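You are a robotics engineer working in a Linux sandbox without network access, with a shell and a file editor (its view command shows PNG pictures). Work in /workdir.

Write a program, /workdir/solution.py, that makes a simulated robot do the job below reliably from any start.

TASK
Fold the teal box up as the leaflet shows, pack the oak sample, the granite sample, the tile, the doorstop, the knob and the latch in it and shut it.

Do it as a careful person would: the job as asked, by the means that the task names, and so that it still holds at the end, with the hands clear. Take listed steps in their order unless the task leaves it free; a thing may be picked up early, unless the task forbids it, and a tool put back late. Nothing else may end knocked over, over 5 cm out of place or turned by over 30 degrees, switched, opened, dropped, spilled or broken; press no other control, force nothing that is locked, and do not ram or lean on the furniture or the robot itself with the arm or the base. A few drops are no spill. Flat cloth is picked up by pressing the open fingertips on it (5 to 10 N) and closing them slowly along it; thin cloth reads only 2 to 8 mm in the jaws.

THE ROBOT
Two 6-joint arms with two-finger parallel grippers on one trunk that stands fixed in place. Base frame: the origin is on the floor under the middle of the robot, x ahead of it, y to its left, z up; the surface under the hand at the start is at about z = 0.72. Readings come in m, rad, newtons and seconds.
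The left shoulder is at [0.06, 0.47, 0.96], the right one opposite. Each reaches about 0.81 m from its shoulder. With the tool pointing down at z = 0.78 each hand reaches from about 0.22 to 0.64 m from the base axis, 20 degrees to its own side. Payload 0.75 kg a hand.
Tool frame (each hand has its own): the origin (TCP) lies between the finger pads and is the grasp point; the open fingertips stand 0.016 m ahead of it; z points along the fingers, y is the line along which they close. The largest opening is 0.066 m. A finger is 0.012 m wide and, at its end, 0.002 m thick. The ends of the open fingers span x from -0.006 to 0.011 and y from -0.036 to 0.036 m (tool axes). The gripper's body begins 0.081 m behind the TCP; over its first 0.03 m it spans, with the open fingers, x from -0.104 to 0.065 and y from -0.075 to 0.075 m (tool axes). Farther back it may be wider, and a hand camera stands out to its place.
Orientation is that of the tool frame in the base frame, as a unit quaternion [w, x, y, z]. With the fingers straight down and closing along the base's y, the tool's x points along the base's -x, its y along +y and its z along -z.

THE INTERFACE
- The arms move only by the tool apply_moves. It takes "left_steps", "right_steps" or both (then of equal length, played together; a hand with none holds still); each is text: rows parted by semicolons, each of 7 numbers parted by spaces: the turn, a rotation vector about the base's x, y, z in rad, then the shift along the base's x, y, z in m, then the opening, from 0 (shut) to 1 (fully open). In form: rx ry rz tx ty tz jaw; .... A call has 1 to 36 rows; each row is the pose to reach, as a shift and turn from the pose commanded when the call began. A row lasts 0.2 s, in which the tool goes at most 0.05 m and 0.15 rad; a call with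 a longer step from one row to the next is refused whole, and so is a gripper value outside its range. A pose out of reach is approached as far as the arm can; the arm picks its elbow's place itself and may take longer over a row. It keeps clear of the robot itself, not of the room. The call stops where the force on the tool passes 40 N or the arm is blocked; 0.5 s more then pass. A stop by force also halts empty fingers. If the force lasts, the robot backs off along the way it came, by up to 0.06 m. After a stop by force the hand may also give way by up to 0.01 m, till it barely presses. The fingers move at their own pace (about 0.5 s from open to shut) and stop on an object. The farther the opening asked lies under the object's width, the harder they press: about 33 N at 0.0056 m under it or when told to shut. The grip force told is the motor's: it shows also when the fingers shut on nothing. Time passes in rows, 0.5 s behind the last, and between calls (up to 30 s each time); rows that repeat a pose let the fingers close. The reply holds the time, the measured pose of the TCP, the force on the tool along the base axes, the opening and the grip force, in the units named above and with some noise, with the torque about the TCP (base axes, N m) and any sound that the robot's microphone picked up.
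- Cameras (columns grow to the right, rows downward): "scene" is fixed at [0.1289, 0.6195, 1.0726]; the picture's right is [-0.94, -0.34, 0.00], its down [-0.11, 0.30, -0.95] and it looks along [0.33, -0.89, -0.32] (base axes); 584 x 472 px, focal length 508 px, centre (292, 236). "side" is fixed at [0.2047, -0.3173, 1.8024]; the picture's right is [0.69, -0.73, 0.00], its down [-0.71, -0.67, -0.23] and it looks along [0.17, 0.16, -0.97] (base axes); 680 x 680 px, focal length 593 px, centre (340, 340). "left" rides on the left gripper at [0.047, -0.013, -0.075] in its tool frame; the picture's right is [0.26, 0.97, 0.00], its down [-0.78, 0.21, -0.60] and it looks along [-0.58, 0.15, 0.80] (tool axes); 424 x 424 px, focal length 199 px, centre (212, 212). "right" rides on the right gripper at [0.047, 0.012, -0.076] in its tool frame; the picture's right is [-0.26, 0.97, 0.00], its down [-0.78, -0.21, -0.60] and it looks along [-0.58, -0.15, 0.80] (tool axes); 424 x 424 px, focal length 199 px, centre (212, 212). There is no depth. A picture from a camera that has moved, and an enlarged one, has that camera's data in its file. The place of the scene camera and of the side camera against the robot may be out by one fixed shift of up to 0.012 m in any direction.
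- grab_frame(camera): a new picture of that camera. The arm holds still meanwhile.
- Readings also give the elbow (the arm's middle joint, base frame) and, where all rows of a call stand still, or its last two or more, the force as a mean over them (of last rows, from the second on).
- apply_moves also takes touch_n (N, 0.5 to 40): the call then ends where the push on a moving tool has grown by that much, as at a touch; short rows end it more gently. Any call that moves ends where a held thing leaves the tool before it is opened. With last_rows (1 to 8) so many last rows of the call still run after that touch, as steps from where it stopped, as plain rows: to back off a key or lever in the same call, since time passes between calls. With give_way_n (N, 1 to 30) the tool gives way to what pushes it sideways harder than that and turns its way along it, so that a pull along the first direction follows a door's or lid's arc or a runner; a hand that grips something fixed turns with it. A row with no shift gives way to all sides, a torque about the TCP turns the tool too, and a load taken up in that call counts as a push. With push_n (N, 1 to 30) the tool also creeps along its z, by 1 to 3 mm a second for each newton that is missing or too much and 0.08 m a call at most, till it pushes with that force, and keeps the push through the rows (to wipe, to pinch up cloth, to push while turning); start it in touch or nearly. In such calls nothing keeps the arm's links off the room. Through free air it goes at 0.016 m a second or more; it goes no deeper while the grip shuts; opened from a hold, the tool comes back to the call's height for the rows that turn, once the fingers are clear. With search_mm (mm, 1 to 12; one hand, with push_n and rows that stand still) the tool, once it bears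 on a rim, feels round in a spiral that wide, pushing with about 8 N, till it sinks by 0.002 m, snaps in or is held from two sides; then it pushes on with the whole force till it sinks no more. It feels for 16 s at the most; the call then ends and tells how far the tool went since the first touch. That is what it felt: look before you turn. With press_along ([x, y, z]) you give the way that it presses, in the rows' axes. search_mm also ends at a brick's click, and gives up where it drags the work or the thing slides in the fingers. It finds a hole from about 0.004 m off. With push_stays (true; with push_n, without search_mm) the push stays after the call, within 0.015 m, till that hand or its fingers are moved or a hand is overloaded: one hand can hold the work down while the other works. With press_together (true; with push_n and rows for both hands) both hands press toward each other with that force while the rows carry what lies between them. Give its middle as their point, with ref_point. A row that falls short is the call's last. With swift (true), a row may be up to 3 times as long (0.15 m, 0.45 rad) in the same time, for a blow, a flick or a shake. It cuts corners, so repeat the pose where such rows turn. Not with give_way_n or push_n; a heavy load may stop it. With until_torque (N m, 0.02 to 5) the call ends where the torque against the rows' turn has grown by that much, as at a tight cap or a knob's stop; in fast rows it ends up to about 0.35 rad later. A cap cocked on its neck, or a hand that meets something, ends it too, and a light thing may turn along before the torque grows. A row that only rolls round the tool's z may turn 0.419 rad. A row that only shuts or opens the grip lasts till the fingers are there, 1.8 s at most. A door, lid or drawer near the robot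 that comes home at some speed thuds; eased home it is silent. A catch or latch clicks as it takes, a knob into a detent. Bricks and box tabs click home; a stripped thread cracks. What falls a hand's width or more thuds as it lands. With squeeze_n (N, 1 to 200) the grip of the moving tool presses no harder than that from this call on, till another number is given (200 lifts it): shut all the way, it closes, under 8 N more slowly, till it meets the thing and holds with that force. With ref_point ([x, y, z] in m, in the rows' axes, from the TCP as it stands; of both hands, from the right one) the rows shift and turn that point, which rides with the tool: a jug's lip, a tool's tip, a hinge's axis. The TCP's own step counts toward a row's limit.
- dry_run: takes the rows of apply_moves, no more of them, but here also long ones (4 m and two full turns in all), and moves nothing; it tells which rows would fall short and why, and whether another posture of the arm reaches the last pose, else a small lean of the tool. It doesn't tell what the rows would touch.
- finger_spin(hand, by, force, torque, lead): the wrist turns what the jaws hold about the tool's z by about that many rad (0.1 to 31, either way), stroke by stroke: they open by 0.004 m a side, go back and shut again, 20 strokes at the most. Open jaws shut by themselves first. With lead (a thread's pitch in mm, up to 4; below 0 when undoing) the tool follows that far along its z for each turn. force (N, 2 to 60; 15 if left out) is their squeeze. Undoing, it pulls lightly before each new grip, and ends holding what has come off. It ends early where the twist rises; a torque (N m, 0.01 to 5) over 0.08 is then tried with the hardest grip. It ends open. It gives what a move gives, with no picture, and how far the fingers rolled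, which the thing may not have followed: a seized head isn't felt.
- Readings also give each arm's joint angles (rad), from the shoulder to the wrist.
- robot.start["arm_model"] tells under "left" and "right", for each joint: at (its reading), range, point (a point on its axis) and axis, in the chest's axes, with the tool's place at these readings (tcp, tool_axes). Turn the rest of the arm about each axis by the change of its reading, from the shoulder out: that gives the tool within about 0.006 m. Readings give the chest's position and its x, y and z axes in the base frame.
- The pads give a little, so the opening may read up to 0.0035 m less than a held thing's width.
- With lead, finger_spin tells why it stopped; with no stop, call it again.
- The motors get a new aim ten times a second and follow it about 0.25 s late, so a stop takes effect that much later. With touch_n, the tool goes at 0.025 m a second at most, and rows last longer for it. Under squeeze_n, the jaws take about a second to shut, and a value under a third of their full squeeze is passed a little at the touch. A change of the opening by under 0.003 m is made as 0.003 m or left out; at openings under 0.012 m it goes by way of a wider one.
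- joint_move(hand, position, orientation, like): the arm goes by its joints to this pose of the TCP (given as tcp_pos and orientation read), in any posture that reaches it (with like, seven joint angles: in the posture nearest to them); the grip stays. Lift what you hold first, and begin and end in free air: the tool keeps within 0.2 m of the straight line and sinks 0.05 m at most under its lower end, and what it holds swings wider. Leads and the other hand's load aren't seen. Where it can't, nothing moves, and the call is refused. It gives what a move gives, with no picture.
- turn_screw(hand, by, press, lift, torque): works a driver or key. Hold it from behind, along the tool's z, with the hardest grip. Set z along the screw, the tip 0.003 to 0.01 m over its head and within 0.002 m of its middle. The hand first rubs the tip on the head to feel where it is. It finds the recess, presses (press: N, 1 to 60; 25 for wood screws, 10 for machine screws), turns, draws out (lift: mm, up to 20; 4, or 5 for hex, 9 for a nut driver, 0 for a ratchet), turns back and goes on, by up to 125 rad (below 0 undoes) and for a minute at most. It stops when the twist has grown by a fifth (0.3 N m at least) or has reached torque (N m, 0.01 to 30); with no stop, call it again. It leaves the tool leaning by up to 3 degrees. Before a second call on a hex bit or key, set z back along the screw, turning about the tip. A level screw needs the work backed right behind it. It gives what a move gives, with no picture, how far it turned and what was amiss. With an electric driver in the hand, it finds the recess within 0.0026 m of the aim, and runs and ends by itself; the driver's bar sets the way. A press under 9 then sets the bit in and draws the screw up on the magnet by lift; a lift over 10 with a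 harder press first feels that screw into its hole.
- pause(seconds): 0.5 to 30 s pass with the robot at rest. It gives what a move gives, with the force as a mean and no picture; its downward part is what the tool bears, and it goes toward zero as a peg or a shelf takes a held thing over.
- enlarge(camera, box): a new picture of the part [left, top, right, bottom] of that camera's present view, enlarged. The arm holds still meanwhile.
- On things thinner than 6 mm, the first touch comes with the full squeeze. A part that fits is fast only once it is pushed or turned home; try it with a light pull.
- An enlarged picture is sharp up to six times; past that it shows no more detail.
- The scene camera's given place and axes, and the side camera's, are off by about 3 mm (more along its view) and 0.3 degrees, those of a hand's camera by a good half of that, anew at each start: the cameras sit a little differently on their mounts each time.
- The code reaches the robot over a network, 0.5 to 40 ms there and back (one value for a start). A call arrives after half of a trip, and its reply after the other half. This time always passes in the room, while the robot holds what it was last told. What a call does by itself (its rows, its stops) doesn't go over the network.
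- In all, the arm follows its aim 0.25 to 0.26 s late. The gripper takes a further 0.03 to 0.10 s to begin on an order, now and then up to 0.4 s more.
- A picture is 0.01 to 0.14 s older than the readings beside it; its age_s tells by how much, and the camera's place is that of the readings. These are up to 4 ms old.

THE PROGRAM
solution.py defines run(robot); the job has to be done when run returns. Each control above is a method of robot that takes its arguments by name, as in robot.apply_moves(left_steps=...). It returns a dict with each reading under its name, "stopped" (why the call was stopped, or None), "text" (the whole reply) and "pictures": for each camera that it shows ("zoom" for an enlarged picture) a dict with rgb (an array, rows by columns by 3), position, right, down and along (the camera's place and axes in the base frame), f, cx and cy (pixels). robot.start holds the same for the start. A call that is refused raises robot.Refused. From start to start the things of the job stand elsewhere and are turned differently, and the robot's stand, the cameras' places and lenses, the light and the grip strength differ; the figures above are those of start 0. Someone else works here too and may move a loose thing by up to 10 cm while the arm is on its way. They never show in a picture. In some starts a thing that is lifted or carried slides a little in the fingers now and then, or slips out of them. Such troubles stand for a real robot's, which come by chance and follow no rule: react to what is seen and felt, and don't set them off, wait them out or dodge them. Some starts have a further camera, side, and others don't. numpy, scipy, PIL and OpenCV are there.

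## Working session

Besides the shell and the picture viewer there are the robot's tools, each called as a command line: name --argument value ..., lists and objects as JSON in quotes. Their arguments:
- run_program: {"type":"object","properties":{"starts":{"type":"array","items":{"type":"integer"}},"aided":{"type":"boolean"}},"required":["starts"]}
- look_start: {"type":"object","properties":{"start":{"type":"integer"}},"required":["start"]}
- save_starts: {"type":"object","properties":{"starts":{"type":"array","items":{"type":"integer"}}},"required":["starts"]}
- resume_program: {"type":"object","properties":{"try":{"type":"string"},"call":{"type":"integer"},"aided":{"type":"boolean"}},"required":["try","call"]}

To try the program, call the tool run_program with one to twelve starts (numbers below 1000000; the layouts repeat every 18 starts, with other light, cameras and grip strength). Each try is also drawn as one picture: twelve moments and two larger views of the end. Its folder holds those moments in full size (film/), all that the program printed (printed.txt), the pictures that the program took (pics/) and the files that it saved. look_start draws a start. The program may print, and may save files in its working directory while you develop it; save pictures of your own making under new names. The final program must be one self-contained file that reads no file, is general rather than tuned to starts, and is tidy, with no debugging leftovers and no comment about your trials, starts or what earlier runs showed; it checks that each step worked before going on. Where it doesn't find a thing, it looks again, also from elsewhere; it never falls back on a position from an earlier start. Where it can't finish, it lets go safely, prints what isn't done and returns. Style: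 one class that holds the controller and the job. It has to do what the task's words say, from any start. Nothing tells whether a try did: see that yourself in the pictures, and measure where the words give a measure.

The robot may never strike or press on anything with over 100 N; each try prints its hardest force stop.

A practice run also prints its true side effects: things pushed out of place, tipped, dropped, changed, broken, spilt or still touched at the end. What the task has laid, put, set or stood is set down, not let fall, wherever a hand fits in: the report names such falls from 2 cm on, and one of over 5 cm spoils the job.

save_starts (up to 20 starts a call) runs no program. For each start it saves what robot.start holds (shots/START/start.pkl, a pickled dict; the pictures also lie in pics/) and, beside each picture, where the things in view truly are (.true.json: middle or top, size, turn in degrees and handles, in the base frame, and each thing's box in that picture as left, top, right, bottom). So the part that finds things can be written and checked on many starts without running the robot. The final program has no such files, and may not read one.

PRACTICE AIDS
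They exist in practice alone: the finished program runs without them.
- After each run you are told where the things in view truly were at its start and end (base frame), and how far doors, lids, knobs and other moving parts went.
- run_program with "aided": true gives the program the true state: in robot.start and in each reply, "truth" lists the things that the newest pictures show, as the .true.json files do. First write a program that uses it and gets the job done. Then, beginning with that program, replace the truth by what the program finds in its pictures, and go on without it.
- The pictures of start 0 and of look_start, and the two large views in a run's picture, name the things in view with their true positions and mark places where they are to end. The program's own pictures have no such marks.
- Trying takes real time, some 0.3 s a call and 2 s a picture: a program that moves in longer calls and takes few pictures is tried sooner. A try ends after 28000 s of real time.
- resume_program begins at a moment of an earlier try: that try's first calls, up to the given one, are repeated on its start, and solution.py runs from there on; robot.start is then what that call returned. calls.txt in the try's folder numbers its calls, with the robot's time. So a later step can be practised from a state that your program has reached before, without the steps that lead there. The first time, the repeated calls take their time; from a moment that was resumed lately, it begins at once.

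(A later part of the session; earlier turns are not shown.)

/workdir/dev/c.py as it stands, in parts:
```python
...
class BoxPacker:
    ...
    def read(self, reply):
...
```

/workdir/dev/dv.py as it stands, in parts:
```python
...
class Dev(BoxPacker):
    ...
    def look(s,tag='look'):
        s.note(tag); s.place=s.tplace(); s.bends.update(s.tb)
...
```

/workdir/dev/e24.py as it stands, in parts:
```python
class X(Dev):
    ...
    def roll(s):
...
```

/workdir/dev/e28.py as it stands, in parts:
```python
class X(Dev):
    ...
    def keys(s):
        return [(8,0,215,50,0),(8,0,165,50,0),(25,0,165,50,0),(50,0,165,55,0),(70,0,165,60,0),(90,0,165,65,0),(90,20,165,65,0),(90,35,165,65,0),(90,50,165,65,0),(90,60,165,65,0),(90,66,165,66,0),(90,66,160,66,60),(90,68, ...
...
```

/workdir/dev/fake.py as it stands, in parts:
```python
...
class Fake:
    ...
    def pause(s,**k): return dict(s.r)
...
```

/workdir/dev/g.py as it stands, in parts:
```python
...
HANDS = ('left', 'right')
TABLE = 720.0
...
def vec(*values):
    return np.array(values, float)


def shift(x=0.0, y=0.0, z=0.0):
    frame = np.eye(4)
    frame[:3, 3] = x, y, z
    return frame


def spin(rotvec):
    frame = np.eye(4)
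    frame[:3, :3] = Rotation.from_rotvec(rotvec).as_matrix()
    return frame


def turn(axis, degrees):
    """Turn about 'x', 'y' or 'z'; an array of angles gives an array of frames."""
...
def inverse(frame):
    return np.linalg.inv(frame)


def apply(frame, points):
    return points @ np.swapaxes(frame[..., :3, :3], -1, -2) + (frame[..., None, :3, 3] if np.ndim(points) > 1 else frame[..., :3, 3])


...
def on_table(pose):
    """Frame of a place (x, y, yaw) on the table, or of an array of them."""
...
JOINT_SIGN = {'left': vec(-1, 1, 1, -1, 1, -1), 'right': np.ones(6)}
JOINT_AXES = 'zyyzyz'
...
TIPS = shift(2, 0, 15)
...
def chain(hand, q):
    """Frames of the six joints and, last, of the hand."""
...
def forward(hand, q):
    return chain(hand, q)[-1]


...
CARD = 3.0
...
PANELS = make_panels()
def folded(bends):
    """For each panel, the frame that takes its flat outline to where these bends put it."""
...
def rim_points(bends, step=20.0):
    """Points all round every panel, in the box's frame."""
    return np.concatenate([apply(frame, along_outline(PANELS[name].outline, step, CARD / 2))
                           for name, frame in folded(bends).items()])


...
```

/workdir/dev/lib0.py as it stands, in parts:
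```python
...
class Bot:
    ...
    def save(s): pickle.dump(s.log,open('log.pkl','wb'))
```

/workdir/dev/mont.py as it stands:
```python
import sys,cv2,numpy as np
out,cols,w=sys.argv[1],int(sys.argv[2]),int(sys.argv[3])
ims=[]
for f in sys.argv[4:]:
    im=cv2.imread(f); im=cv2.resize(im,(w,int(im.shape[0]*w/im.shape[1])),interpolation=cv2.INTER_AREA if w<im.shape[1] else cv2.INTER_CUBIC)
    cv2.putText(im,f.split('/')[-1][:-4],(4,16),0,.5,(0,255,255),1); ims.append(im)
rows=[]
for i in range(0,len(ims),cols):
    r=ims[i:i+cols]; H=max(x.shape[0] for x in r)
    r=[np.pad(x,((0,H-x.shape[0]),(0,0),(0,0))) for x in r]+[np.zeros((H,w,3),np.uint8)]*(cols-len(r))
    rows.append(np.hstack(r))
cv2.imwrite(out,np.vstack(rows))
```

View /workdir/v/a.png

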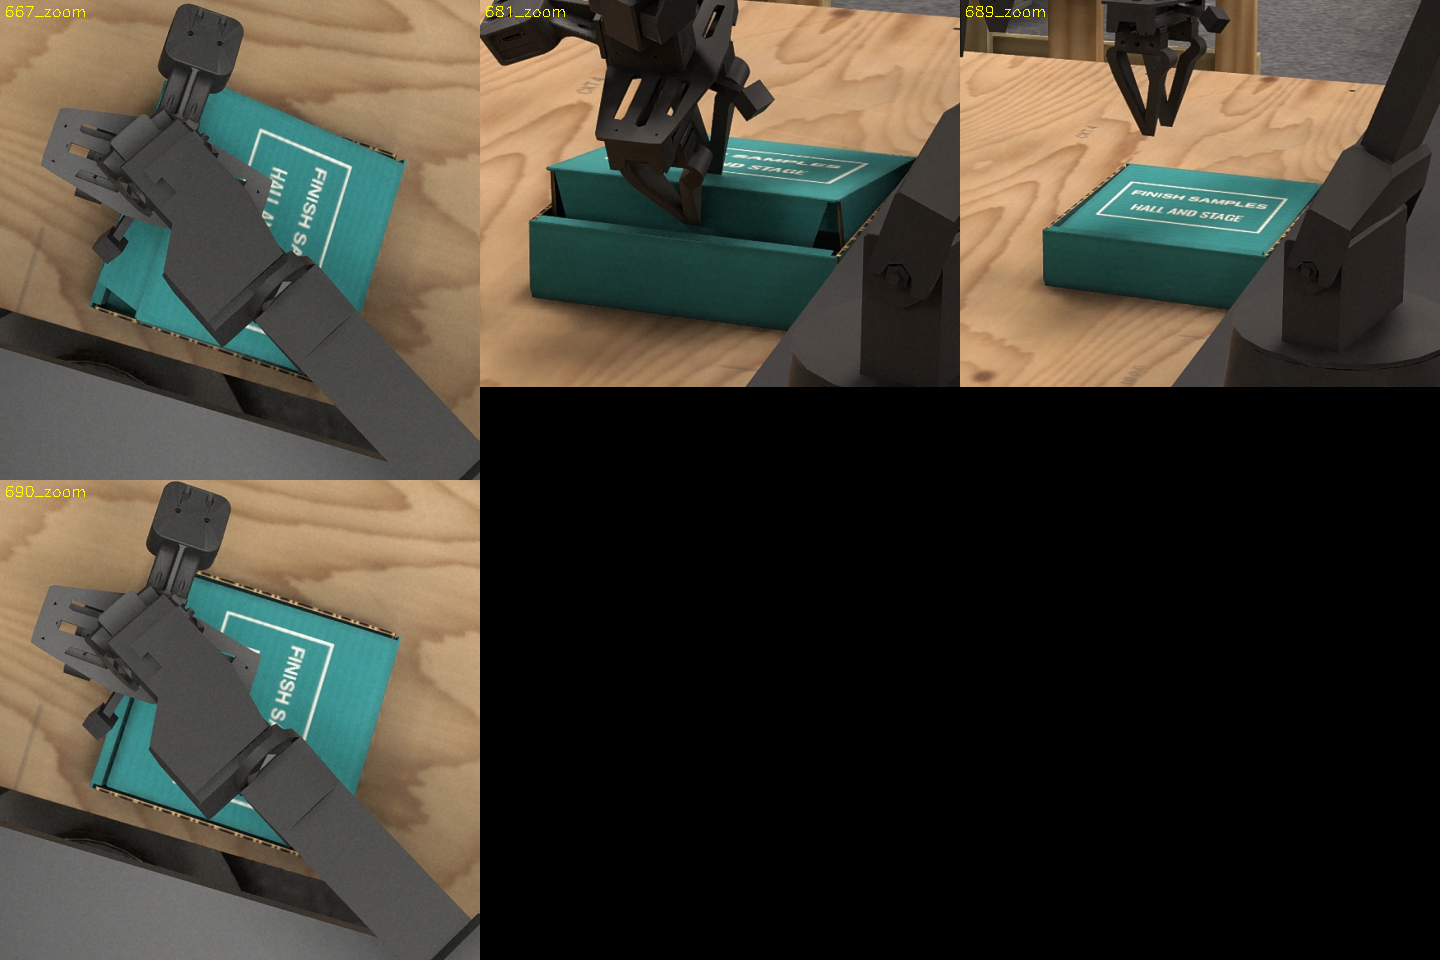

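```bash
cd /workdir
sed -n 1,140p dev/vis0.py | grep -v '^\s*$' | sed -n '45,140p'; cat dev/off.py; ls runs/005*/pics | head -30; cat start0/pics/000_right.json
```

```text
    def moved(s,d,about):
        import copy; o=copy.copy(s); Q=rv(d[3:]); o.R=Q@s.R; o.p=about+d[:3]+Q@(s.p-about); return o
    def proj(s,P):
        q=(P-s.p)@s.R
        return s.c+s.f*q[...,:2]/np.maximum(q[...,2:],1e-3),q[...,2]
    def ray(s,uv):
        uv=np.asarray(uv,float); return np.concatenate([(uv-s.c)/s.f,np.ones(uv.shape[:-1]+(1,))],-1)@s.R.T
    def on_plane(s,uv,z):
        d=s.ray(uv); return s.p+d*((z-s.p[2])/d[...,2])[...,None]
def world_frames(pose,ang):
    B=rz(pose[2]); o=A(pose[0],pose[1],.72)
    return [(B@R,o+B@t) for R,t in frames(ang).values()]
def place(F,P,own):
    R=np.array([f[0] for f in F]); t=np.array([f[1] for f in F])
    return np.einsum('nij,nj->ni',R[own],P)+t[own]
def inside(poly,q):
    a=poly[:,None,:]; b=np.roll(poly,-1,0)[:,None,:]
    with np.errstate(divide='ignore',invalid='ignore'):
        x=a[...,0]+(q[:,1]-a[...,1])*(b[...,0]-a[...,0])/(b[...,1]-a[...,1])
    return (((a[...,1]>q[:,1])!=(b[...,1]>q[:,1]))&(q[:,0]<x)).sum(0)%2==1
def hits(F,o,d):
    """depth of the nearest panel along rays o+t d, and which"""
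    best=np.full(len(d),np.inf); who=np.full(len(d),-1)
    for i,((R,t),pan) in enumerate(zip(F,PANELS.values())):
        ol=(o-t)@R; dl=d@R
        for z in(0,THICK):
            with np.errstate(divide='ignore',invalid='ignore'): k=(z-ol[2])/dl[:,2]
            m=(k>0)&(k<best); 
            if m.any():
                m[m]=inside(pan[3],ol[:2]+k[m,None]*dl[m,:2]); best[m]=k[m]; who[m]=i
    return best,who
def sample(img,uv): return cv2.remap(img,uv[...,0].astype('f'),uv[...,1].astype('f'),cv2.INTER_LINEAR,borderMode=cv2.BORDER_REPLICATE)
def tealness(rgb):
    f=cv2.GaussianBlur(rgb.astype('f'),(0,0),.7)
    return (f[...,1]-f[...,0])/(f[...,1]+f[...,0]+20),f
def outline(cam,F):
    P=place(F,EDGE,EDGE_OF); uv,z=cam.proj(P)
    u2,_=cam.proj(place(F,EDGE+1e-4*EDGE_DIR,EDGE_OF)); t=u2-uv; t/=np.linalg.norm(t,axis=1,keepdims=True)+1e-12
    n=t[:,::-1]*[1,-1]
    H,W=cam.rgb.shape[:2]
    ok=(z>.02)&(uv>3).all(1)&(uv[:,0]<W-4)&(uv[:,1]<H-4)
    idx=np.flatnonzero(ok); uv=uv[idx]; n=n[idx]
    a=hits(F,cam.p,cam.ray(uv+.05*n))[1]>=0; b=hits(F,cam.p,cam.ray(uv-.05*n))[1]>=0
    n[a]*=-1; k=a!=b
    idx,uv,n=idx[k],uv[k],n[k]
    # top and bottom edge of one place: keep the outer
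    d=np.full(len(EDGE),np.nan); full,_=cam.proj(P)
    k=((uv-full[idx^1])*n).sum(1)>=0
    idx,uv,n=idx[k],uv[k],n[k]
    k=np.ones(len(idx),bool)
    for o in(1.5,3.5): k&=hits(F,cam.p,cam.ray(uv+o*n))[1]<0
    return idx[k],uv[k],n[k]
def match(cam,F,reach):
    if not hasattr(cam,'teal'): cam.teal,cam.img=tealness(cam.rgb)
    idx,uv,n=outline(cam,F)
    if not len(idx): return idx,uv,n
    s=np.arange(-reach-3,reach+3.01,.5); line=uv[:,None]+s[:,None]*n[:,None]
    T=sample(cam.teal,line); C=sample(cam.img,line)
    G=C[...,1]-C[...,0]; V=C.max(-1); wood=(C[...,0]-C[...,2])/(C[...,0]+C[...,2]+20)
    k=5
    score=(G[:,k-2:-k-2]-G[:,k+2:len(s)-k+2])*(T[:,:-2*k]>.12)*(T[:,2*k:]<.03)*((V[:,2*k:]>55)|(wood[:,2*k:]>.2))
    score=score*np.exp(-.5*(s[k:-k]/reach)**2)
    j=score.argmax(1); good=score.max(1)>6; j=j+k; r=np.arange(len(j))
    win=G[r[:,None],j[:,None]+np.arange(-k,k+1)]; dg=np.maximum(win[:,:-1]-win[:,1:],0)**2
    off=s[j]+(dg*(np.arange(-k,k)+.5)*.5).sum(1)/(dg.sum(1)+1e-9)
    return idx[good],(uv+off[:,None]*n)[good],n[good]
def fit(cams,abouts,pose,ang,free={},pose_sd=(1e-5,1e-5,1e-3),cam_sd=(.01,3.),reaches=(25,15,8,5,3,2,2)):
    names=list(free); nc=len(cams)
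    for c in cams:
        if not hasattr(c,'teal'): c.teal,c.img=tealness(c.rgb)
    sd=np.concatenate([pose_sd,[free[n] for n in names]]+[[cam_sd[0]]*3+[np.radians(cam_sd[1])]*3]*nc)
    x=np.zeros(len(sd)); m=3+len(names)
    def unpack(x):
        y=x*sd; a=dict(ang)
        for n,v in zip(names,y[3:m]): a[n]=a.get(n,0)+v
        return np.array(pose)+y[:3],a,[c.moved(y[m+6*i:m+6*i+6],abouts[i]) for i,c in enumerate(cams)]
    for reach in reaches:
        p,a,cs=unpack(x); F=world_frames(p,a); M=[match(c,F,reach) for c in cs]
        def res(x):
            p,a,cs=unpack(x); F=world_frames(p,a)
            return np.concatenate([((c.proj(place(F,EDGE[i],EDGE_OF[i]))[0]-uv)*n).sum(1) for c,(i,uv,n) in zip(cs,M)])
        r=res(x); J=np.array([(res(x+1e-3*e)-r)/1e-3 for e in np.eye(len(x))]).T; dx=np.zeros(len(x))
        for _ in range(6):
            w=1/(1+((r+J@dx)/(reach*.3))**2)/(1+reach*.3)**2
            Hs=J.T@(w[:,None]*J)+np.eye(len(x)); dx=-np.linalg.solve(Hs,J.T@(w*r)+x)
        x=x+dx
    r=res(x); p,a,cs=unpack(x)
    return dict(pose=p,ang=a,cams=cs,d=(x*sd)[m:].reshape(-1,6),n=int((abs(r)<1).sum()),N=len(r),rms=float(np.sqrt(np.mean(np.minimum(r**2,4)))) if len(r) else 9,M=M,r=r,sd=np.sqrt(np.diag(np.linalg.inv(Hs)))*sd)
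def draw(cam,pose,ang,M=None,k=2):
    im=cv2.resize(cam.rgb,None,fx=k,fy=k,interpolation=cv2.INTER_CUBIC); F=world_frames(pose,ang)
    P=place(F,EDGE,EDGE_OF); uv,z=cam.proj(P); d=P-cam.p; vis=(hits(F,cam.p,d)[0]>.995)&(z>.02)
    for u in uv[vis]:
        if abs(u).max()<3000: cv2.circle(im,tuple(np.round((u+.5)*k-.5).astype(int)),0,(255,0,0),-1)
    if M is not None:
        for u in M[1]: cv2.circle(im,tuple(np.round((u+.5)*k-.5).astype(int)),1,(255,255,0),-1)
    return im
import json,glob,sys,os
from PIL import Image
exec(open('/workdir/dev/lib0.py').read()); exec(open('/workdir/dev/vis0.py').read())
def loadpic(f):
    j=json.load(open(f[:-4]+'.json')); j['rgb']=np.array(Image.open(f).convert('RGB')); return j
def grid(ims,cols,out):
    H=max(i.shape[0] for i in ims); W=max(i.shape[1] for i in ims)
    ims=[np.pad(i,((0,H-i.shape[0]),(0,W-i.shape[1]),(0,0))) for i in ims]; ims+=[ims[0]*0]*(-len(ims)%cols)
    Image.fromarray(np.vstack([np.hstack(ims[i:i+cols]) for i in range(0,len(ims),cols)])).save(out)
exec(open('/workdir/dev/kin0.py').read())
runs/005_start24/pics:
000_left.json
000_left.png
000_right.json
000_right.png
000_scene.json
000_scene.png
000_side.json
000_side.png
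002_right.json
002_right.png
004_right.json
004_right.png
006_right.json
006_right.png
009_right.json
009_right.png
011_right.json
011_right.png
014_right.json
014_right.png
016_right.json
016_right.png
019_right.json
019_right.png
021_right.json
021_right.png
024_right.json
024_right.png
026_right.json
{"position": [0.3113, -0.201, 1.1001], "right": [0.2516, 0.9677, -0.0123], "down": [0.7834, -0.1962, 0.5899], "along": [0.5683, -0.1581, -0.8074], "f": 198.9, "cx": 212.0, "cy": 212.0, "age_s": 0.107}
```

```bash
cd /workdir; python3 dev/mont.py v/a.png 4 424 shots/0/pics/*_right.png shots/0/pics/*_left.png shots/9/pics/*_right.png shots/9/pics/*_left.png shots/17/pics/*_right.png shots/17/pics/*_left.png $(ls runs/037*/pics/*left.png | tail -1) $(ls runs/03*/pics/*right.png | tail -1) 2>&1 | tail -3; ls shots/0 pics | head -20
```

```text
pics:

shots/0:
pics
start.pkl
```

View /workdir/v/a.png

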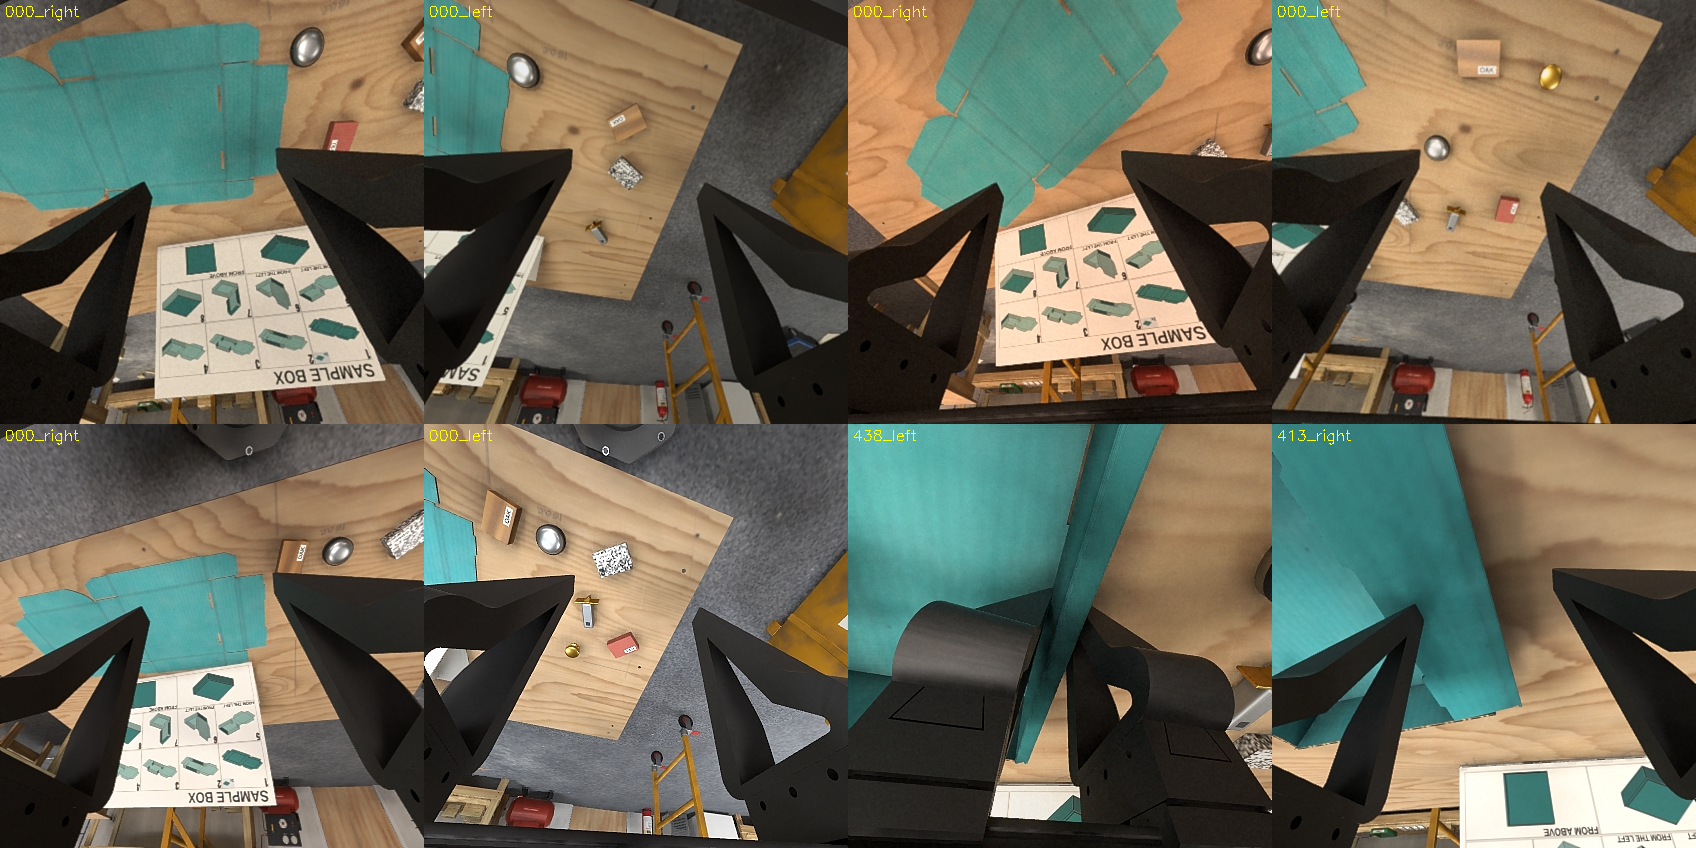

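```bash
cd /workdir; ls runs/005_start6/pics/*.png | wc -l; python3 dev/mont.py v/a.png 4 424 $(ls runs/005_start6/pics/*right.png | sed -n '3p;6p;9p;12p') $(ls runs/034*/pics/*.png | sed -n '5,12p') 2>&1 | tail -3; cat dev/e5.py | head -30
```

```text
26
def run(robot):
    b=Exp(robot,DQ6); b.setbox(.447,-.156,10)
    R0=ry(-25)@rz(90)@DOWN   # tool y -> -X
    b.mv(right=at((-.152,0,.06),R0,W,1),fix=1)
    b.mv(right=at((-.152,0,.010),R0,W,1),fix=3); b.rep('above',cam='right')
    for x,z in[(-.152,.005),(-.152,.001),(-.149,.001),(-.146,.001),(-.143,.001),(-.141,.003),(-.139,.005),(-.137,.007),(-.135,.009),(-.133,.011),(-.131,.013),(-.129,.015),(-.127,.017)]:
        b.mv(right=at((x,0,z),R0,W,1)); b.rep((x,z))
    b.mv(right=at((-.16,0,.04),R0,W,1)); b.rep('off')
    # with the left hand holding
    t=b.truth['teal box']; b.setbox(*t['centre'][:2],t['yaw']+180)
    RL=rx(-35)@rz(-50)@DOWN
    b.mv(left=at((0,.17,.08),RL,0),fix=1); b.mv(left=at((0,.17,.012),RL,0),fix=2); b.mv(left=at((0,.17,-.001),RL,0),v=.004)
    b.mv(right=at((-.152,0,.010),R0,W,1),fix=3); b.rep('above',('left','right'))
    for x,z in[(-.152,.005),(-.152,.001),(-.149,.001),(-.146,.001),(-.143,.001),(-.142,.003),(-.141,.005),(-.140,.007),(-.139,.009),(-.138,.011),(-.137,.013),(-.135,.016),(-.132,.019),(-.128,.019),(-.12,.02),(-.11,.025),(-.14,.01),(-.1,.03),(-.13,.03),(-.092,.03),(-.13,.03),(-.08,.03),(-.13,.03),(-.07,.025),(-.13,.03)]:
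        b.mv(right=at((x,0,z),R0,W,1),v=.01); b.rep((x,z))
    b.grab('right'); b.grab('left')
    b.take(robot.pause(seconds=5)); b.rep('wait')
    b.take(robot.pause(seconds=20)); b.rep('wait')
    b.save()
```

View /workdir/v/a.png

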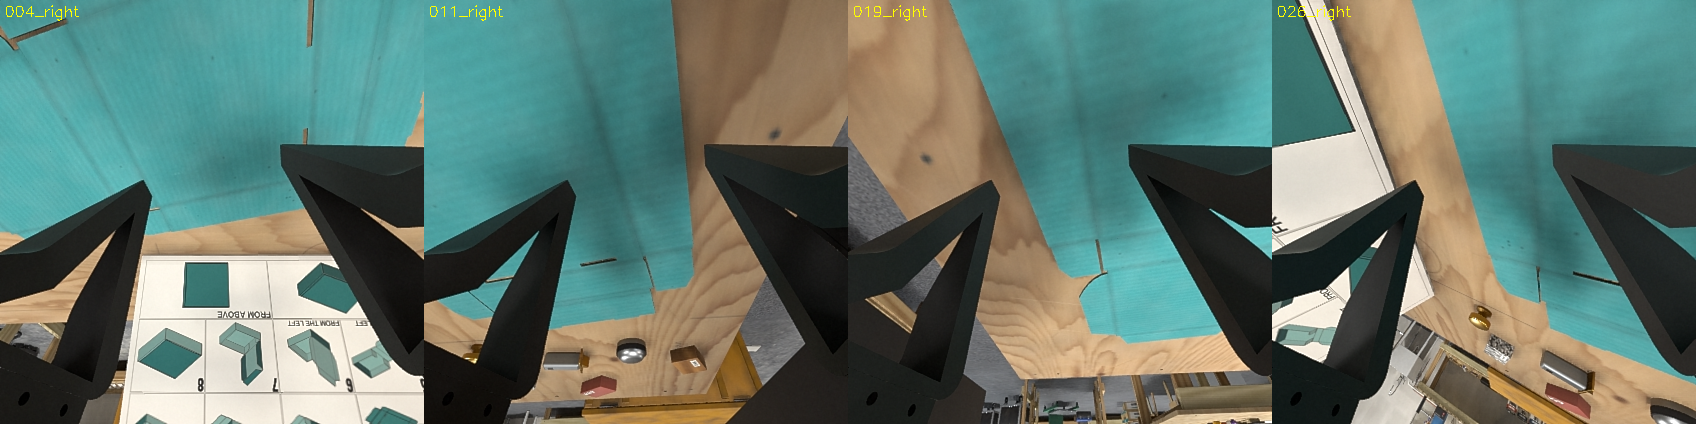

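```bash
cd /workdir/dev; cat > v.py <<'EOF'


# ---------------------------------------------------------------- seeing the box
NAMES = list(PANELS)
MAP_CORNER, MAP_SCALE = vec(-150, -390), 2


def make_maps():
    """A picture of each panel in the flat blank."""
    maps = np.zeros((len(PANELS), 600 * MAP_SCALE, 300 * MAP_SCALE), np.uint8)
    for picture, panel in zip(maps, PANELS.values()):
        cv2.fillPoly(picture, [np.round((panel.outline - MAP_CORNER) * MAP_SCALE).astype(np.int32)], 1)
    return maps > 0


MAPS = make_maps()


def on_panel(index, points):
    cells = np.clip((points - MAP_CORNER) * MAP_SCALE + 0.5, 0, vec(*MAPS.shape[:0:-1]) - 1).astype(int)
    return MAPS[index, cells[..., 1], cells[..., 0]]


def make_edges(step=5.0):
    """Points round every panel: their panel, the way out of it, and whether the card is cut there or creased."""
    rows = []
    for index, (name, panel) in enumerate(PANELS.items()):
        joined = [i for i, other in enumerate(NAMES) if other == panel.parent or PANELS[other].parent == name]
        for a, b in zip(panel.outline, np.roll(panel.outline, -1, 0)):
            length = np.linalg.norm(b - a)
            out, count = vec(b[1] - a[1], a[0] - b[0]) / length, round(length / step)
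            for share in (np.arange(count) + 0.5) / max(count, 1):
                point = a + share * (b - a)
                rows.append((index, (*point, CARD / 2), (*out, 0), not on_panel(joined, point + 1.2 * out).any()))
    return SimpleNamespace(**dict(zip(('panel', 'point', 'out', 'cut'), map(np.array, zip(*rows)))))


def carries(name, other):
    return other is not None and (name == other or carries(name, PANELS[other].parent))


EDGES = make_edges()
CARRIES = np.array([[carries(name, other) for name in NAMES] for other in NAMES])


def make_view(picture, hand, q):
    """A hand camera's picture, with where it shows teal card (1), wood (-1) or something else (0)."""
    image = cv2.GaussianBlur(picture['rgb'].astype(np.float32), (0, 0), 0.6)
    red, green, blue = cv2.split(image)
    teal = (green - red) / (green + red + 20)
    wood = ((red - blue) / (red + blue + 20) > 0.16) & (red > 55)
    camera = np.eye(4)
    camera[:3] = np.c_[picture['right'], picture['down'], picture['along'], np.multiply(picture['position'], 1000)]
    return SimpleNamespace(hand=hand, q=q, image=image, teal=teal, tint=green - red,
                           shows=((teal > 0.11) & (green > 35)).astype(np.float32) - wood,
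                           mount=inverse(forward(hand, q)) @ camera, camera=camera,
                           f=picture['f'], centre=vec(picture['cx'], picture['cy']) - 0.5)


def set_camera(view, errors):
    """Place a view's camera by its arm's errors: six joint offsets, then the mount's shift and turn."""
    view.camera = forward(view.hand, view.q + errors[:6]) @ view.mount @ shift(*errors[6:9]) @ spin(errors[9:])


def project(view, points):
    local = apply(inverse(view.camera), points)
    return view.centre + view.f * local[..., :2] / np.maximum(local[..., 2:], 1)


def sight(view, pixels):
    """Directions in which pixels look."""
    return np.insert((pixels - view.centre) / view.f, 2, 1, axis=-1) @ view.camera[:3, :3].T


def on_level(view, pixels, height=0.0):
    """Where pixels look at a level this high over the table."""
    rays = sight(view, pixels)
    return view.camera[:3, 3] + rays * (TABLE + height - view.camera[2, 3]) / np.minimum(rays[..., 2:], -1e-3)


def pick(image, pixels):
    """Values of an image at rows of pixels; zero outside it."""
    pixels = np.clip(pixels, -9, 9999).astype(np.float32)
    return cv2.remap(image, pixels[..., 0], pixels[..., 1], cv2.INTER_LINEAR)


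def panel_frames(place, bends):
    return on_table(place) @ np.array(list(folded(bends).values()))


def pierce(frames, eye, rays):
    """For each panel, how many ray lengths from the eye it is met."""
    start, rays = apply(inverse(frames), eye)[:, None], rays @ frames[:, :3, :3]
    reach = (CARD / 2 - start[..., 2]) / (rays[..., 2] + 1e-9)
    met = on_panel(np.arange(len(frames))[:, None], start[..., :2] + reach[..., None] * rays[..., :2])
    return np.where(met & (reach > 0), reach, np.inf)


def teal_edges(view, frames, inside=True):
    """Where teal should end in a view: at the box's outline and, with `inside`, at the cut edges before it."""
    eye, turns = view.camera[:3, 3], frames[EDGES.panel, :3, :3]
    points = np.einsum('nij,nj->ni', turns, EDGES.point) + frames[EDGES.panel, :3, 3]
    out, up = np.einsum('nij,nj->ni', turns, EDGES.out), turns[..., 2]
    toward = (eye - points) / np.linalg.norm(eye - points, axis=1, keepdims=True)
    facing_us = (up * toward).sum(1)
    points = points + CARD / 2 * np.sign(facing_us)[:, None] * up
    pixels = project(view, points)
    along = project(view, points + np.cross(up, out)) - pixels
    scale = np.linalg.norm(along, axis=1) + 1e-9
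    normals = along[:, ::-1] * (1, -1) / scale[:, None]
    normals *= np.sign(((project(view, points + out) - pixels) * normals).sum(1))[:, None]
    hiding = pierce(frames, eye, points - eye)
    hiding[EDGES.panel, np.arange(len(points))] = np.inf
    seen = (hiding.min(0) > 0.98) & (np.abs(facing_us) > 0.08) \
        & np.all((pixels > 3) & (pixels < vec(*view.teal.shape[::-1]) - 4), axis=1)
    outline = np.isinf(pierce(frames, eye, sight(view, pixels + (2 + 2 * scale[:, None]) * normals)).min(0))
    lined = EDGES.cut & (CARD * scale * (out * toward).sum(1) > 0.6)
    keep = seen & (outline | inside & lined)
    return SimpleNamespace(panel=EDGES.panel[keep], points=points[keep], pixels=pixels[keep], normals=normals[keep],
                           outline=outline[keep], scale=scale[keep])


def edge_offsets(view, edges, reach):
    """How many pixels outward from each expected edge the teal does end, and where that could be told."""
    steps = np.arange(-reach - 2.5, reach + 2.6, 0.5)
    lines = edges.pixels[:, None] + steps[:, None] * edges.normals[:, None]
    tint, teal, shows = (pick(image, lines) for image in (view.tint, view.teal, view.shows))
    fall = (teal[:, 2:-8] - teal[:, 7:-3]) * (shows[:, 2:-8] > 0.5)
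    fall *= np.where(edges.outline[:, None], shows[:, 10:] < -0.5, np.abs(shows[:, 10:]) + (reach < 9) > 0.5)
    best = (np.minimum(fall, 0.3) * (1 + 0.2 * fall) * np.exp(-0.5 * (steps[5:-5] / reach) ** 2)).argmax(1)
    rows = np.arange(len(best))
    weights = np.maximum(-np.diff(tint[rows[:, None], best[:, None] + np.arange(11)]), 0) ** 2 + 1e-9
    return steps[best] + (weights * np.arange(0.25, 5, 0.5)).sum(1) / weights.sum(1), fall[rows, best] > 0.08


def screws(axes, points):
    return np.c_[axes, np.cross(points, axes)]


def joint_screws(hand, q):
    frames = chain(hand, q)
    return screws([frame[:3, 'xyz'.index(axis)] for frame, axis in zip(frames, JOINT_AXES)], frames[:6, :3, 3])


def slopes(view, points, normals):
    """How fast the pictures of points move along these normals under a screw motion."""
    x, y, z = apply(inverse(view.camera), points).T
    rates = np.c_[normals, -(normals[:, 0] * x + normals[:, 1] * y) / z] * (view.f / z)[:, None] @ view.camera[:3, :3].T
    return np.c_[np.cross(points, rates), rates]


# What is fitted: the box's place, its bends, and the errors of both arms.
PLACE, BENDS = slice(0, 3), slice(3, 3 + len(NAMES))
ERRORS = {hand: slice(BENDS.stop + 12 * i, BENDS.stop + 12 * i + 12) for i, hand in enumerate(HANDS)}


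def state_frames(state):
    return panel_frames(state[PLACE], dict(zip(NAMES, state[BENDS])))


def fit(views, start, prior, spread, reaches):
    """Fit the state to the teal edges in the views; also gives how many edge points agree with it."""
    state = start.copy()
    for reach in reaches:
        frames = state_frames(state)
        hinges = frames @ np.array([panel.hinge for panel in PANELS.values()])
        moves = np.r_[np.eye(6)[3:5], np.radians(screws(np.r_[[(0, 0, 1)], -hinges[:, :3, 1]],
                                                        np.r_[frames[:1, :3, 3], hinges[:, :3, 3]]))]
        rows, offsets = [np.zeros((0, len(state)))], [np.zeros(0)]
        for view in views:
            errors = ERRORS[view.hand]
            set_camera(view, state[errors])
            edges = teal_edges(view, frames, inside=reach < 9)
            if len(edges.points) == 0:
                continue
            offset, told = edge_offsets(view, edges, reach)
            rates, axes = slopes(view, edges.points, edges.normals), view.camera[:3, :3].T
            row = np.zeros((len(offset), len(state)))
            row[:, :BENDS.stop] = rates @ moves.T
            row[:, BENDS] *= CARRIES[edges.panel]
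            row[:, errors] = -rates @ np.r_[joint_screws(view.hand, view.q + state[errors][:6]),
                                            np.c_[np.zeros((3, 3)), axes], screws(axes, view.camera[:3, 3])].T
            rows.append(row[told])
            offsets.append(offset[told])
        rows, offsets = np.concatenate(rows) * spread, np.concatenate(offsets)
        drift, step = (state - prior) / spread, np.zeros(len(state))
        for _ in range(5):
            weights = 1 / (1 + ((offsets - rows @ step) / (0.3 * reach)) ** 2) / (1 + 0.3 * reach) ** 2
            step = np.linalg.solve(rows.T * weights @ rows + np.eye(len(state)), rows.T @ (weights * offsets) - drift)
        state += step * spread
    for view in views:
        set_camera(view, state[ERRORS[view.hand]])
    return state, offsets - rows @ step
EOF
cat > o.py <<'EOF'
import json,glob,sys,os,time,pickle
from PIL import Image
for f_ in('g.py','v.py','w.py'):
    if os.path.exists('/workdir/dev/'+f_): exec(compile(open('/workdir/dev/'+f_).read(),f_,'exec'))
np.set_printoptions(precision=1,suppress=True,linewidth=200)
def loadpic(f):
    j=json.load(open(f[:-4]+'.json')); j['rgb']=np.array(Image.open(f).convert('RGB')); return j
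def grid(ims,cols,out):
    H=max(i.shape[0] for i in ims); W=max(i.shape[1] for i in ims)
    ims=[np.pad(i,((0,H-i.shape[0]),(0,W-i.shape[1]),(0,0))) for i in ims]; ims+=[ims[0]*0]*(-len(ims)%cols)
    Image.fromarray(np.vstack([np.hstack(ims[i:i+cols]) for i in range(0,len(ims),cols)])).save(out)
def draw(view,state,k=1.5,text=''):
    im=cv2.resize(np.clip(view.image,0,255).astype('u1'),None,fx=k,fy=k,interpolation=cv2.INTER_CUBIC)
    set_camera(view,state[ERRORS[view.hand]]); e=teal_edges(view,state_frames(state))
    if len(e.points):
        o,t=edge_offsets(view,e,2)
        for u,oo,tt,ol in zip(e.pixels,o,t,e.outline): cv2.circle(im,tuple(np.round((u+.5)*k-.5).astype(int)),1,((255,255,0) if ol else (255,255,255)) if tt and abs(oo)<1 else (255,0,0),-1)
    cv2.putText(im,text,(3,14),0,.5,(255,255,0),1)
    return im
EOF
python3 - <<'EOF'
import pickle,glob
print(glob.glob('/workdir/runs/005_start6/*'))
d=pickle.load(open(glob.glob('/workdir/runs/005_start6/*.pkl')[0],'rb')); print(type(d),len(d)); 
x=d[1] if isinstance(d,list) else d; print(type(x), list(x.keys()) if isinstance(x,dict) else [type(i) for i in x])
EOF
sed -n 1,30p fitk.py | cut -c1-200
```

```text
['/workdir/runs/005_start6/film', '/workdir/runs/005_start6/calls.txt', '/workdir/runs/005_start6/solution.py', '/workdir/runs/005_start6/printed.txt', '/workdir/runs/005_start6/pics', '/workdir/runs/005_start6/log.pkl', '/workdir/runs/005_start6/film.png']
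<class 'list'> 46
<class 'dict'> ['stopped', 'text', 't', 'left_tcp_pos', 'left_orientation', 'left_force', 'left_ft_torque', 'left_width', 'left_grip_force', 'left_joint angles', 'left_elbow', 'right_tcp_pos', 'right_orientation', 'right_force', 'right_ft_torque', 'right_width', 'right_grip_force', 'right_joint angles', 'right_elbow', "right joints allow a turn about the tool's z of", 'chest position', 'chest axes', 'truth']
exec(open('off.py').read())
D=pickle.load(open('../runs/022_start6/k.pkl','rb')); s0=pickle.load(open('../shots/6/start.pkl','rb'))
E=[];T=[]
for h,qc,q,want,way,F,M,tip in D:
    J=Kin(s0,h).fk(q,True)[2]; t=J.T@np.r_[F,M]; E.append(qc-q); T.append(t)
    if np.linalg.norm(F)>12: print(h[0],np.round((want-q)*1e3),np.round(t,1),F,M,np.round(tip*1e3,1))
E=np.array(E);T=np.array(T)
for j in range(6): print(j,np.polyfit(E[:,j],T[:,j],1),np.corrcoef(E[:,j],T[:,j])[0,1])
```

```bash
cd /workdir/dev; cat > w.py <<'EOF'


def search_place(views, bends, around, ranges, steps):
    """The place, on a grid round a guess, at which the box covers the most teal and the least wood."""
    places = around + np.array(list(itertools.product(*(np.arange(-r, r + 1, s) for r, s in zip(ranges, steps)))))
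    points = rim_points(bends, 45)
    scores = -np.linalg.norm((places - around) / ranges, axis=1)
    for view in views:
        merit = cv2.GaussianBlur(np.minimum(view.shows, 3 * view.shows), (0, 0), 3)
        for part in np.array_split(np.arange(len(places)), len(places) // 2000 + 1):
            scores[part] += pick(merit, project(view, apply(on_table(places[part]), points))).sum(1)
    return places[scores.argmax()]


def spreads(place, bends, arms):
    """Expected errors of a state; `arms` gives those of the joints and of the cameras' mounts."""
    return np.maximum(np.r_[place, np.broadcast_to(bends, len(NAMES)), arms, arms], 1e-6)


UNKNOWN_ARM = np.r_[[0.02] * 6, [2.0] * 3, [0.004] * 3]
KNOWN_ARM = np.r_[[0.0015] * 3, [0.003] * 3, [0.0] * 6]
EOF
cat > t2.py <<'EOF'
exec(open('/workdir/dev/o.py').read())
for st in(6,24):
    d=f'/workdir/runs/005_start{st}'; log=pickle.load(open(d+'/log.pkl','rb')); s0=pickle.load(open(f'/workdir/shots/{st}/start.pkl','rb'))
    views=[]
    for f in sorted(glob.glob(d+'/pics/*_left.png')+glob.glob(d+'/pics/*_right.png')):
        hand=f.split('_')[-1][:-4]; p=loadpic(f); best=None
        for r in [s0]+log:
            q=np.delete(r[hand+'_joint angles'],2)*JOINT_SIGN[hand]
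            e=np.linalg.norm(apply(forward(hand,q)@inverse(TIPS),vec(47,12 if hand=='right' else -13,-76))-np.array(p['position'])*1e3)
            if best is None or e<best[0]: best=(e,q)
        views.append(make_view(p,hand,best[1]))
    t=[x for x in log[1]['truth'] if x['name']=='teal box'] or [x for r in log for x in r.get('truth',[]) if x['name']=='teal box']
    print('truth',t[0]['centre'],t[0]['yaw'],len(views),[v.hand[0] for v in views])
    t0=time.time(); state=np.zeros(ERRORS['right'].stop); v0=[v for v in views if v.hand=='right'][0]
    state[PLACE]=search_place([v0],{},vec(400,-200,0),(200,300,60),(20,20,6)); print(state[PLACE],time.time()-t0)
    prior=state.copy(); sp=spreads((100,100,30),0,UNKNOWN_ARM)
    state,r=fit([v0],state,prior,sp,(25,15,8)); print(state[PLACE])
    state,r=fit(views,state,prior,sp,(30,20,12,8,5,3,2,2)); print(state[PLACE],len(r),np.sqrt(np.mean(np.minimum(r**2,1))).round(2),time.time()-t0)
    for h in HANDS: print(h,state[ERRORS[h]][:6]*1e3,state[ERRORS[h]][6:9],state[ERRORS[h]][9:]*1e3)
    for v in views:
        s2,r=fit([v],state,state,spreads((0,0,0),0,KNOWN_ARM*3),(3,2,2)); e=ERRORS[v.hand]
        a,b=forward(v.hand,v.q+state[e][:6]),forward(v.hand,v.q+s2[e][:6]); print(v.hand[0],len(r),(b-a)[:3,3],end='; ')
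    print()
    if st==6: grid([draw(v,state,1) for v in views[:12]],4,'/workdir/v/a.png')
EOF
python3 t2.py; grep DQ6= dv.py
```

```text
DQ6={'right':vec(10.5,8.8,-12.1,-26,4.3,-4.3)/1e3,'left':vec(3.6,-11.2,11.2,-15.5,-13.9,-2.6)/1e3*JOINT_SIGN['left']}Traceback (most recent call last):
  File "/workdir/dev/t2.py", line 8, in <module>
    q=np.delete(r[hand+'_joint angles'],2)*JOINT_SIGN[hand]
                ~^^^^^^^^^^^^^^^^^^^^^^
KeyError: 'left_joint angles'
```

```bash
cd /workdir/dev; sed -i "s/for r in \[s0\]+log:/for r in [x for x in [s0]+log if hand+'_joint angles' in x]:/" t2.py; python3 t2.py
```

```text
truth [0.447, -0.156, 0.721] -170.0 24 ['l', 'r', 'r', 'r', 'r', 'r', 'r', 'r', 'r', 'r', 'r', 'r', 'r', 'r', 'r', 'r', 'r', 'r', 'l', 'l', 'l', 'l', 'l', 'l']
[ 460. -160.    6.] 0.14641141891479492
[ 444.6 -156.7    9.1]
[ 447.4 -157.1    9.8] 3170 0.36 0.8136117458343506
left [ -2.9   4.9  -0.9  12.4 -10.6   6.7] [-0.3  2.7 -5.2] [0.  2.3 2.1]
right [  8.5   3.6  -6.1 -27.2   5.3  -3.1] [-0.5  1.3  4.5] [2.1 1.1 0.8]
l 53 [ 0.  -0.5  0.4]; r 271 [-0.1 -0.1  0. ]; r 161 [ 0.3 -0.3 -0.2]; r 93 [ 0.2 -0.3  0.2]; r 75 [ 0.1  0.2 -0.2]; r 161 [-0.1  0.5  0.1]; r 112 [-0.2 -0.1  0. ]; r 124 [ 0.3  0.2 -0.2]; r 95 [0.1 0.2 0.2]; r 139 [-0.   0.1 -0.1]; r 173 [-0.1  0.1  0. ]; r 89 [ 0.2  0.  -0. ]; r 90 [ 0.  -0.3 -0.2]; r 79 [0.  0.1 0.2]; r 81 [ 0.4 -0.4  0.1]; r 69 [-0.4  0.2 -0.5]; r 74 [ 0.3  0.1 -0. ]; r 168 [-0.2  0.2 -0.3]; l 69 [-0.4  0.2  1.1]; l 232 [-0.2 -0.2  0.4]; l 188 [-0.1  0.1 -0.1]; l 200 [ 0.2  0.2 -0. ]; l 123 [-0.7 -0.5  0. ]; l 249 [-0.2 -0.1  0. ]; 
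truth [0.447, -0.156, 0.721] -170.0 24 ['l', 'r', 'r', 'r', 'r', 'r', 'r', 'r', 'r', 'r', 'r', 'r', 'r', 'r', 'r', 'r', 'r', 'r', 'l', 'l', 'l', 'l', 'l', 'l']
[ 400. -260.  -18.] 0.1256103515625
[ 425.2 -256.6  -15.9]
[ 419.8 -255.1   -6. ] 616 0.8 0.7617871761322021
left [-43.   17.7  -7.4 -40.  -19.5 -18. ] [-0.  -0.4  1.7] [-2.4 -2.7 -2.9]
right [ 57.5  -8.5  29.7 -29.1  49.3  -3.7] [ 0.4  1.3 -1.1] [-3.3  2.2  1.4]
l 0 [0. 0. 0.]; r 27 [-1.1  0.2 -0.6]; r 32 [-1.1 -0.2 -0.5]; r 15 [-0.1  0.2  0.1]; r 14 [-0.3  0.6  0.1]; r 22 [-0.2  0.5  0. ]; r 3 [-0. -0. -0.]; r 13 [0.2 0.5 0.4]; r 4 [ 0.2 -0.   0.1]; r 33 [ 0.1 -0.6 -0. ]; r 59 [-1.4 -0.5 -1.2]; r 3 [ 0.2 -0.1  0.1]; r 3 [-0.1  0.1 -0.1]; r 4 [0.8 0.4 0.4]; r 14 [-0.7 -0.2 -0.7]; r 15 [1.  0.8 1.1]; r 19 [0.1 0.1 0.1]; r 10 [-0.3 -0.3 -0.2]; l 1 [-0.8  0.1 -0.3]; l 30 [ 0.1  0.1 -0.1]; l 33 [0.3 0.  0.5]; l 112 [-2.2 -1.1  0.2]; l 47 [-0.6 -0.4  0.2]; l 129 [-2.7 -0.9 -0.3]; 
```

```bash
cd /workdir/dev; cat > t3.py <<'EOF'
exec(open('/workdir/dev/o.py').read())
ims=[]
for st in (24,1,2,3,5,7,10,11,13,14,20,22):
    s0=pickle.load(open(f'/workdir/shots/{st}/start.pkl','rb')); hand='right'
    v=make_view(s0['pictures'][hand],hand,np.delete(s0[hand+'_joint angles'],2)*JOINT_SIGN[hand])
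    im=s0['pictures'][hand]['rgb']; m=np.zeros_like(im); m[v.shows>0]=(0,200,200); m[v.shows<0]=(160,110,50)
    ims+=[cv2.resize(im,(212,212),interpolation=cv2.INTER_AREA),cv2.resize(m,(212,212),interpolation=cv2.INTER_AREA)]
grid(ims,8,'/workdir/v/a.png')
EOF
python3 t3.py
```

```text
(no output)
```

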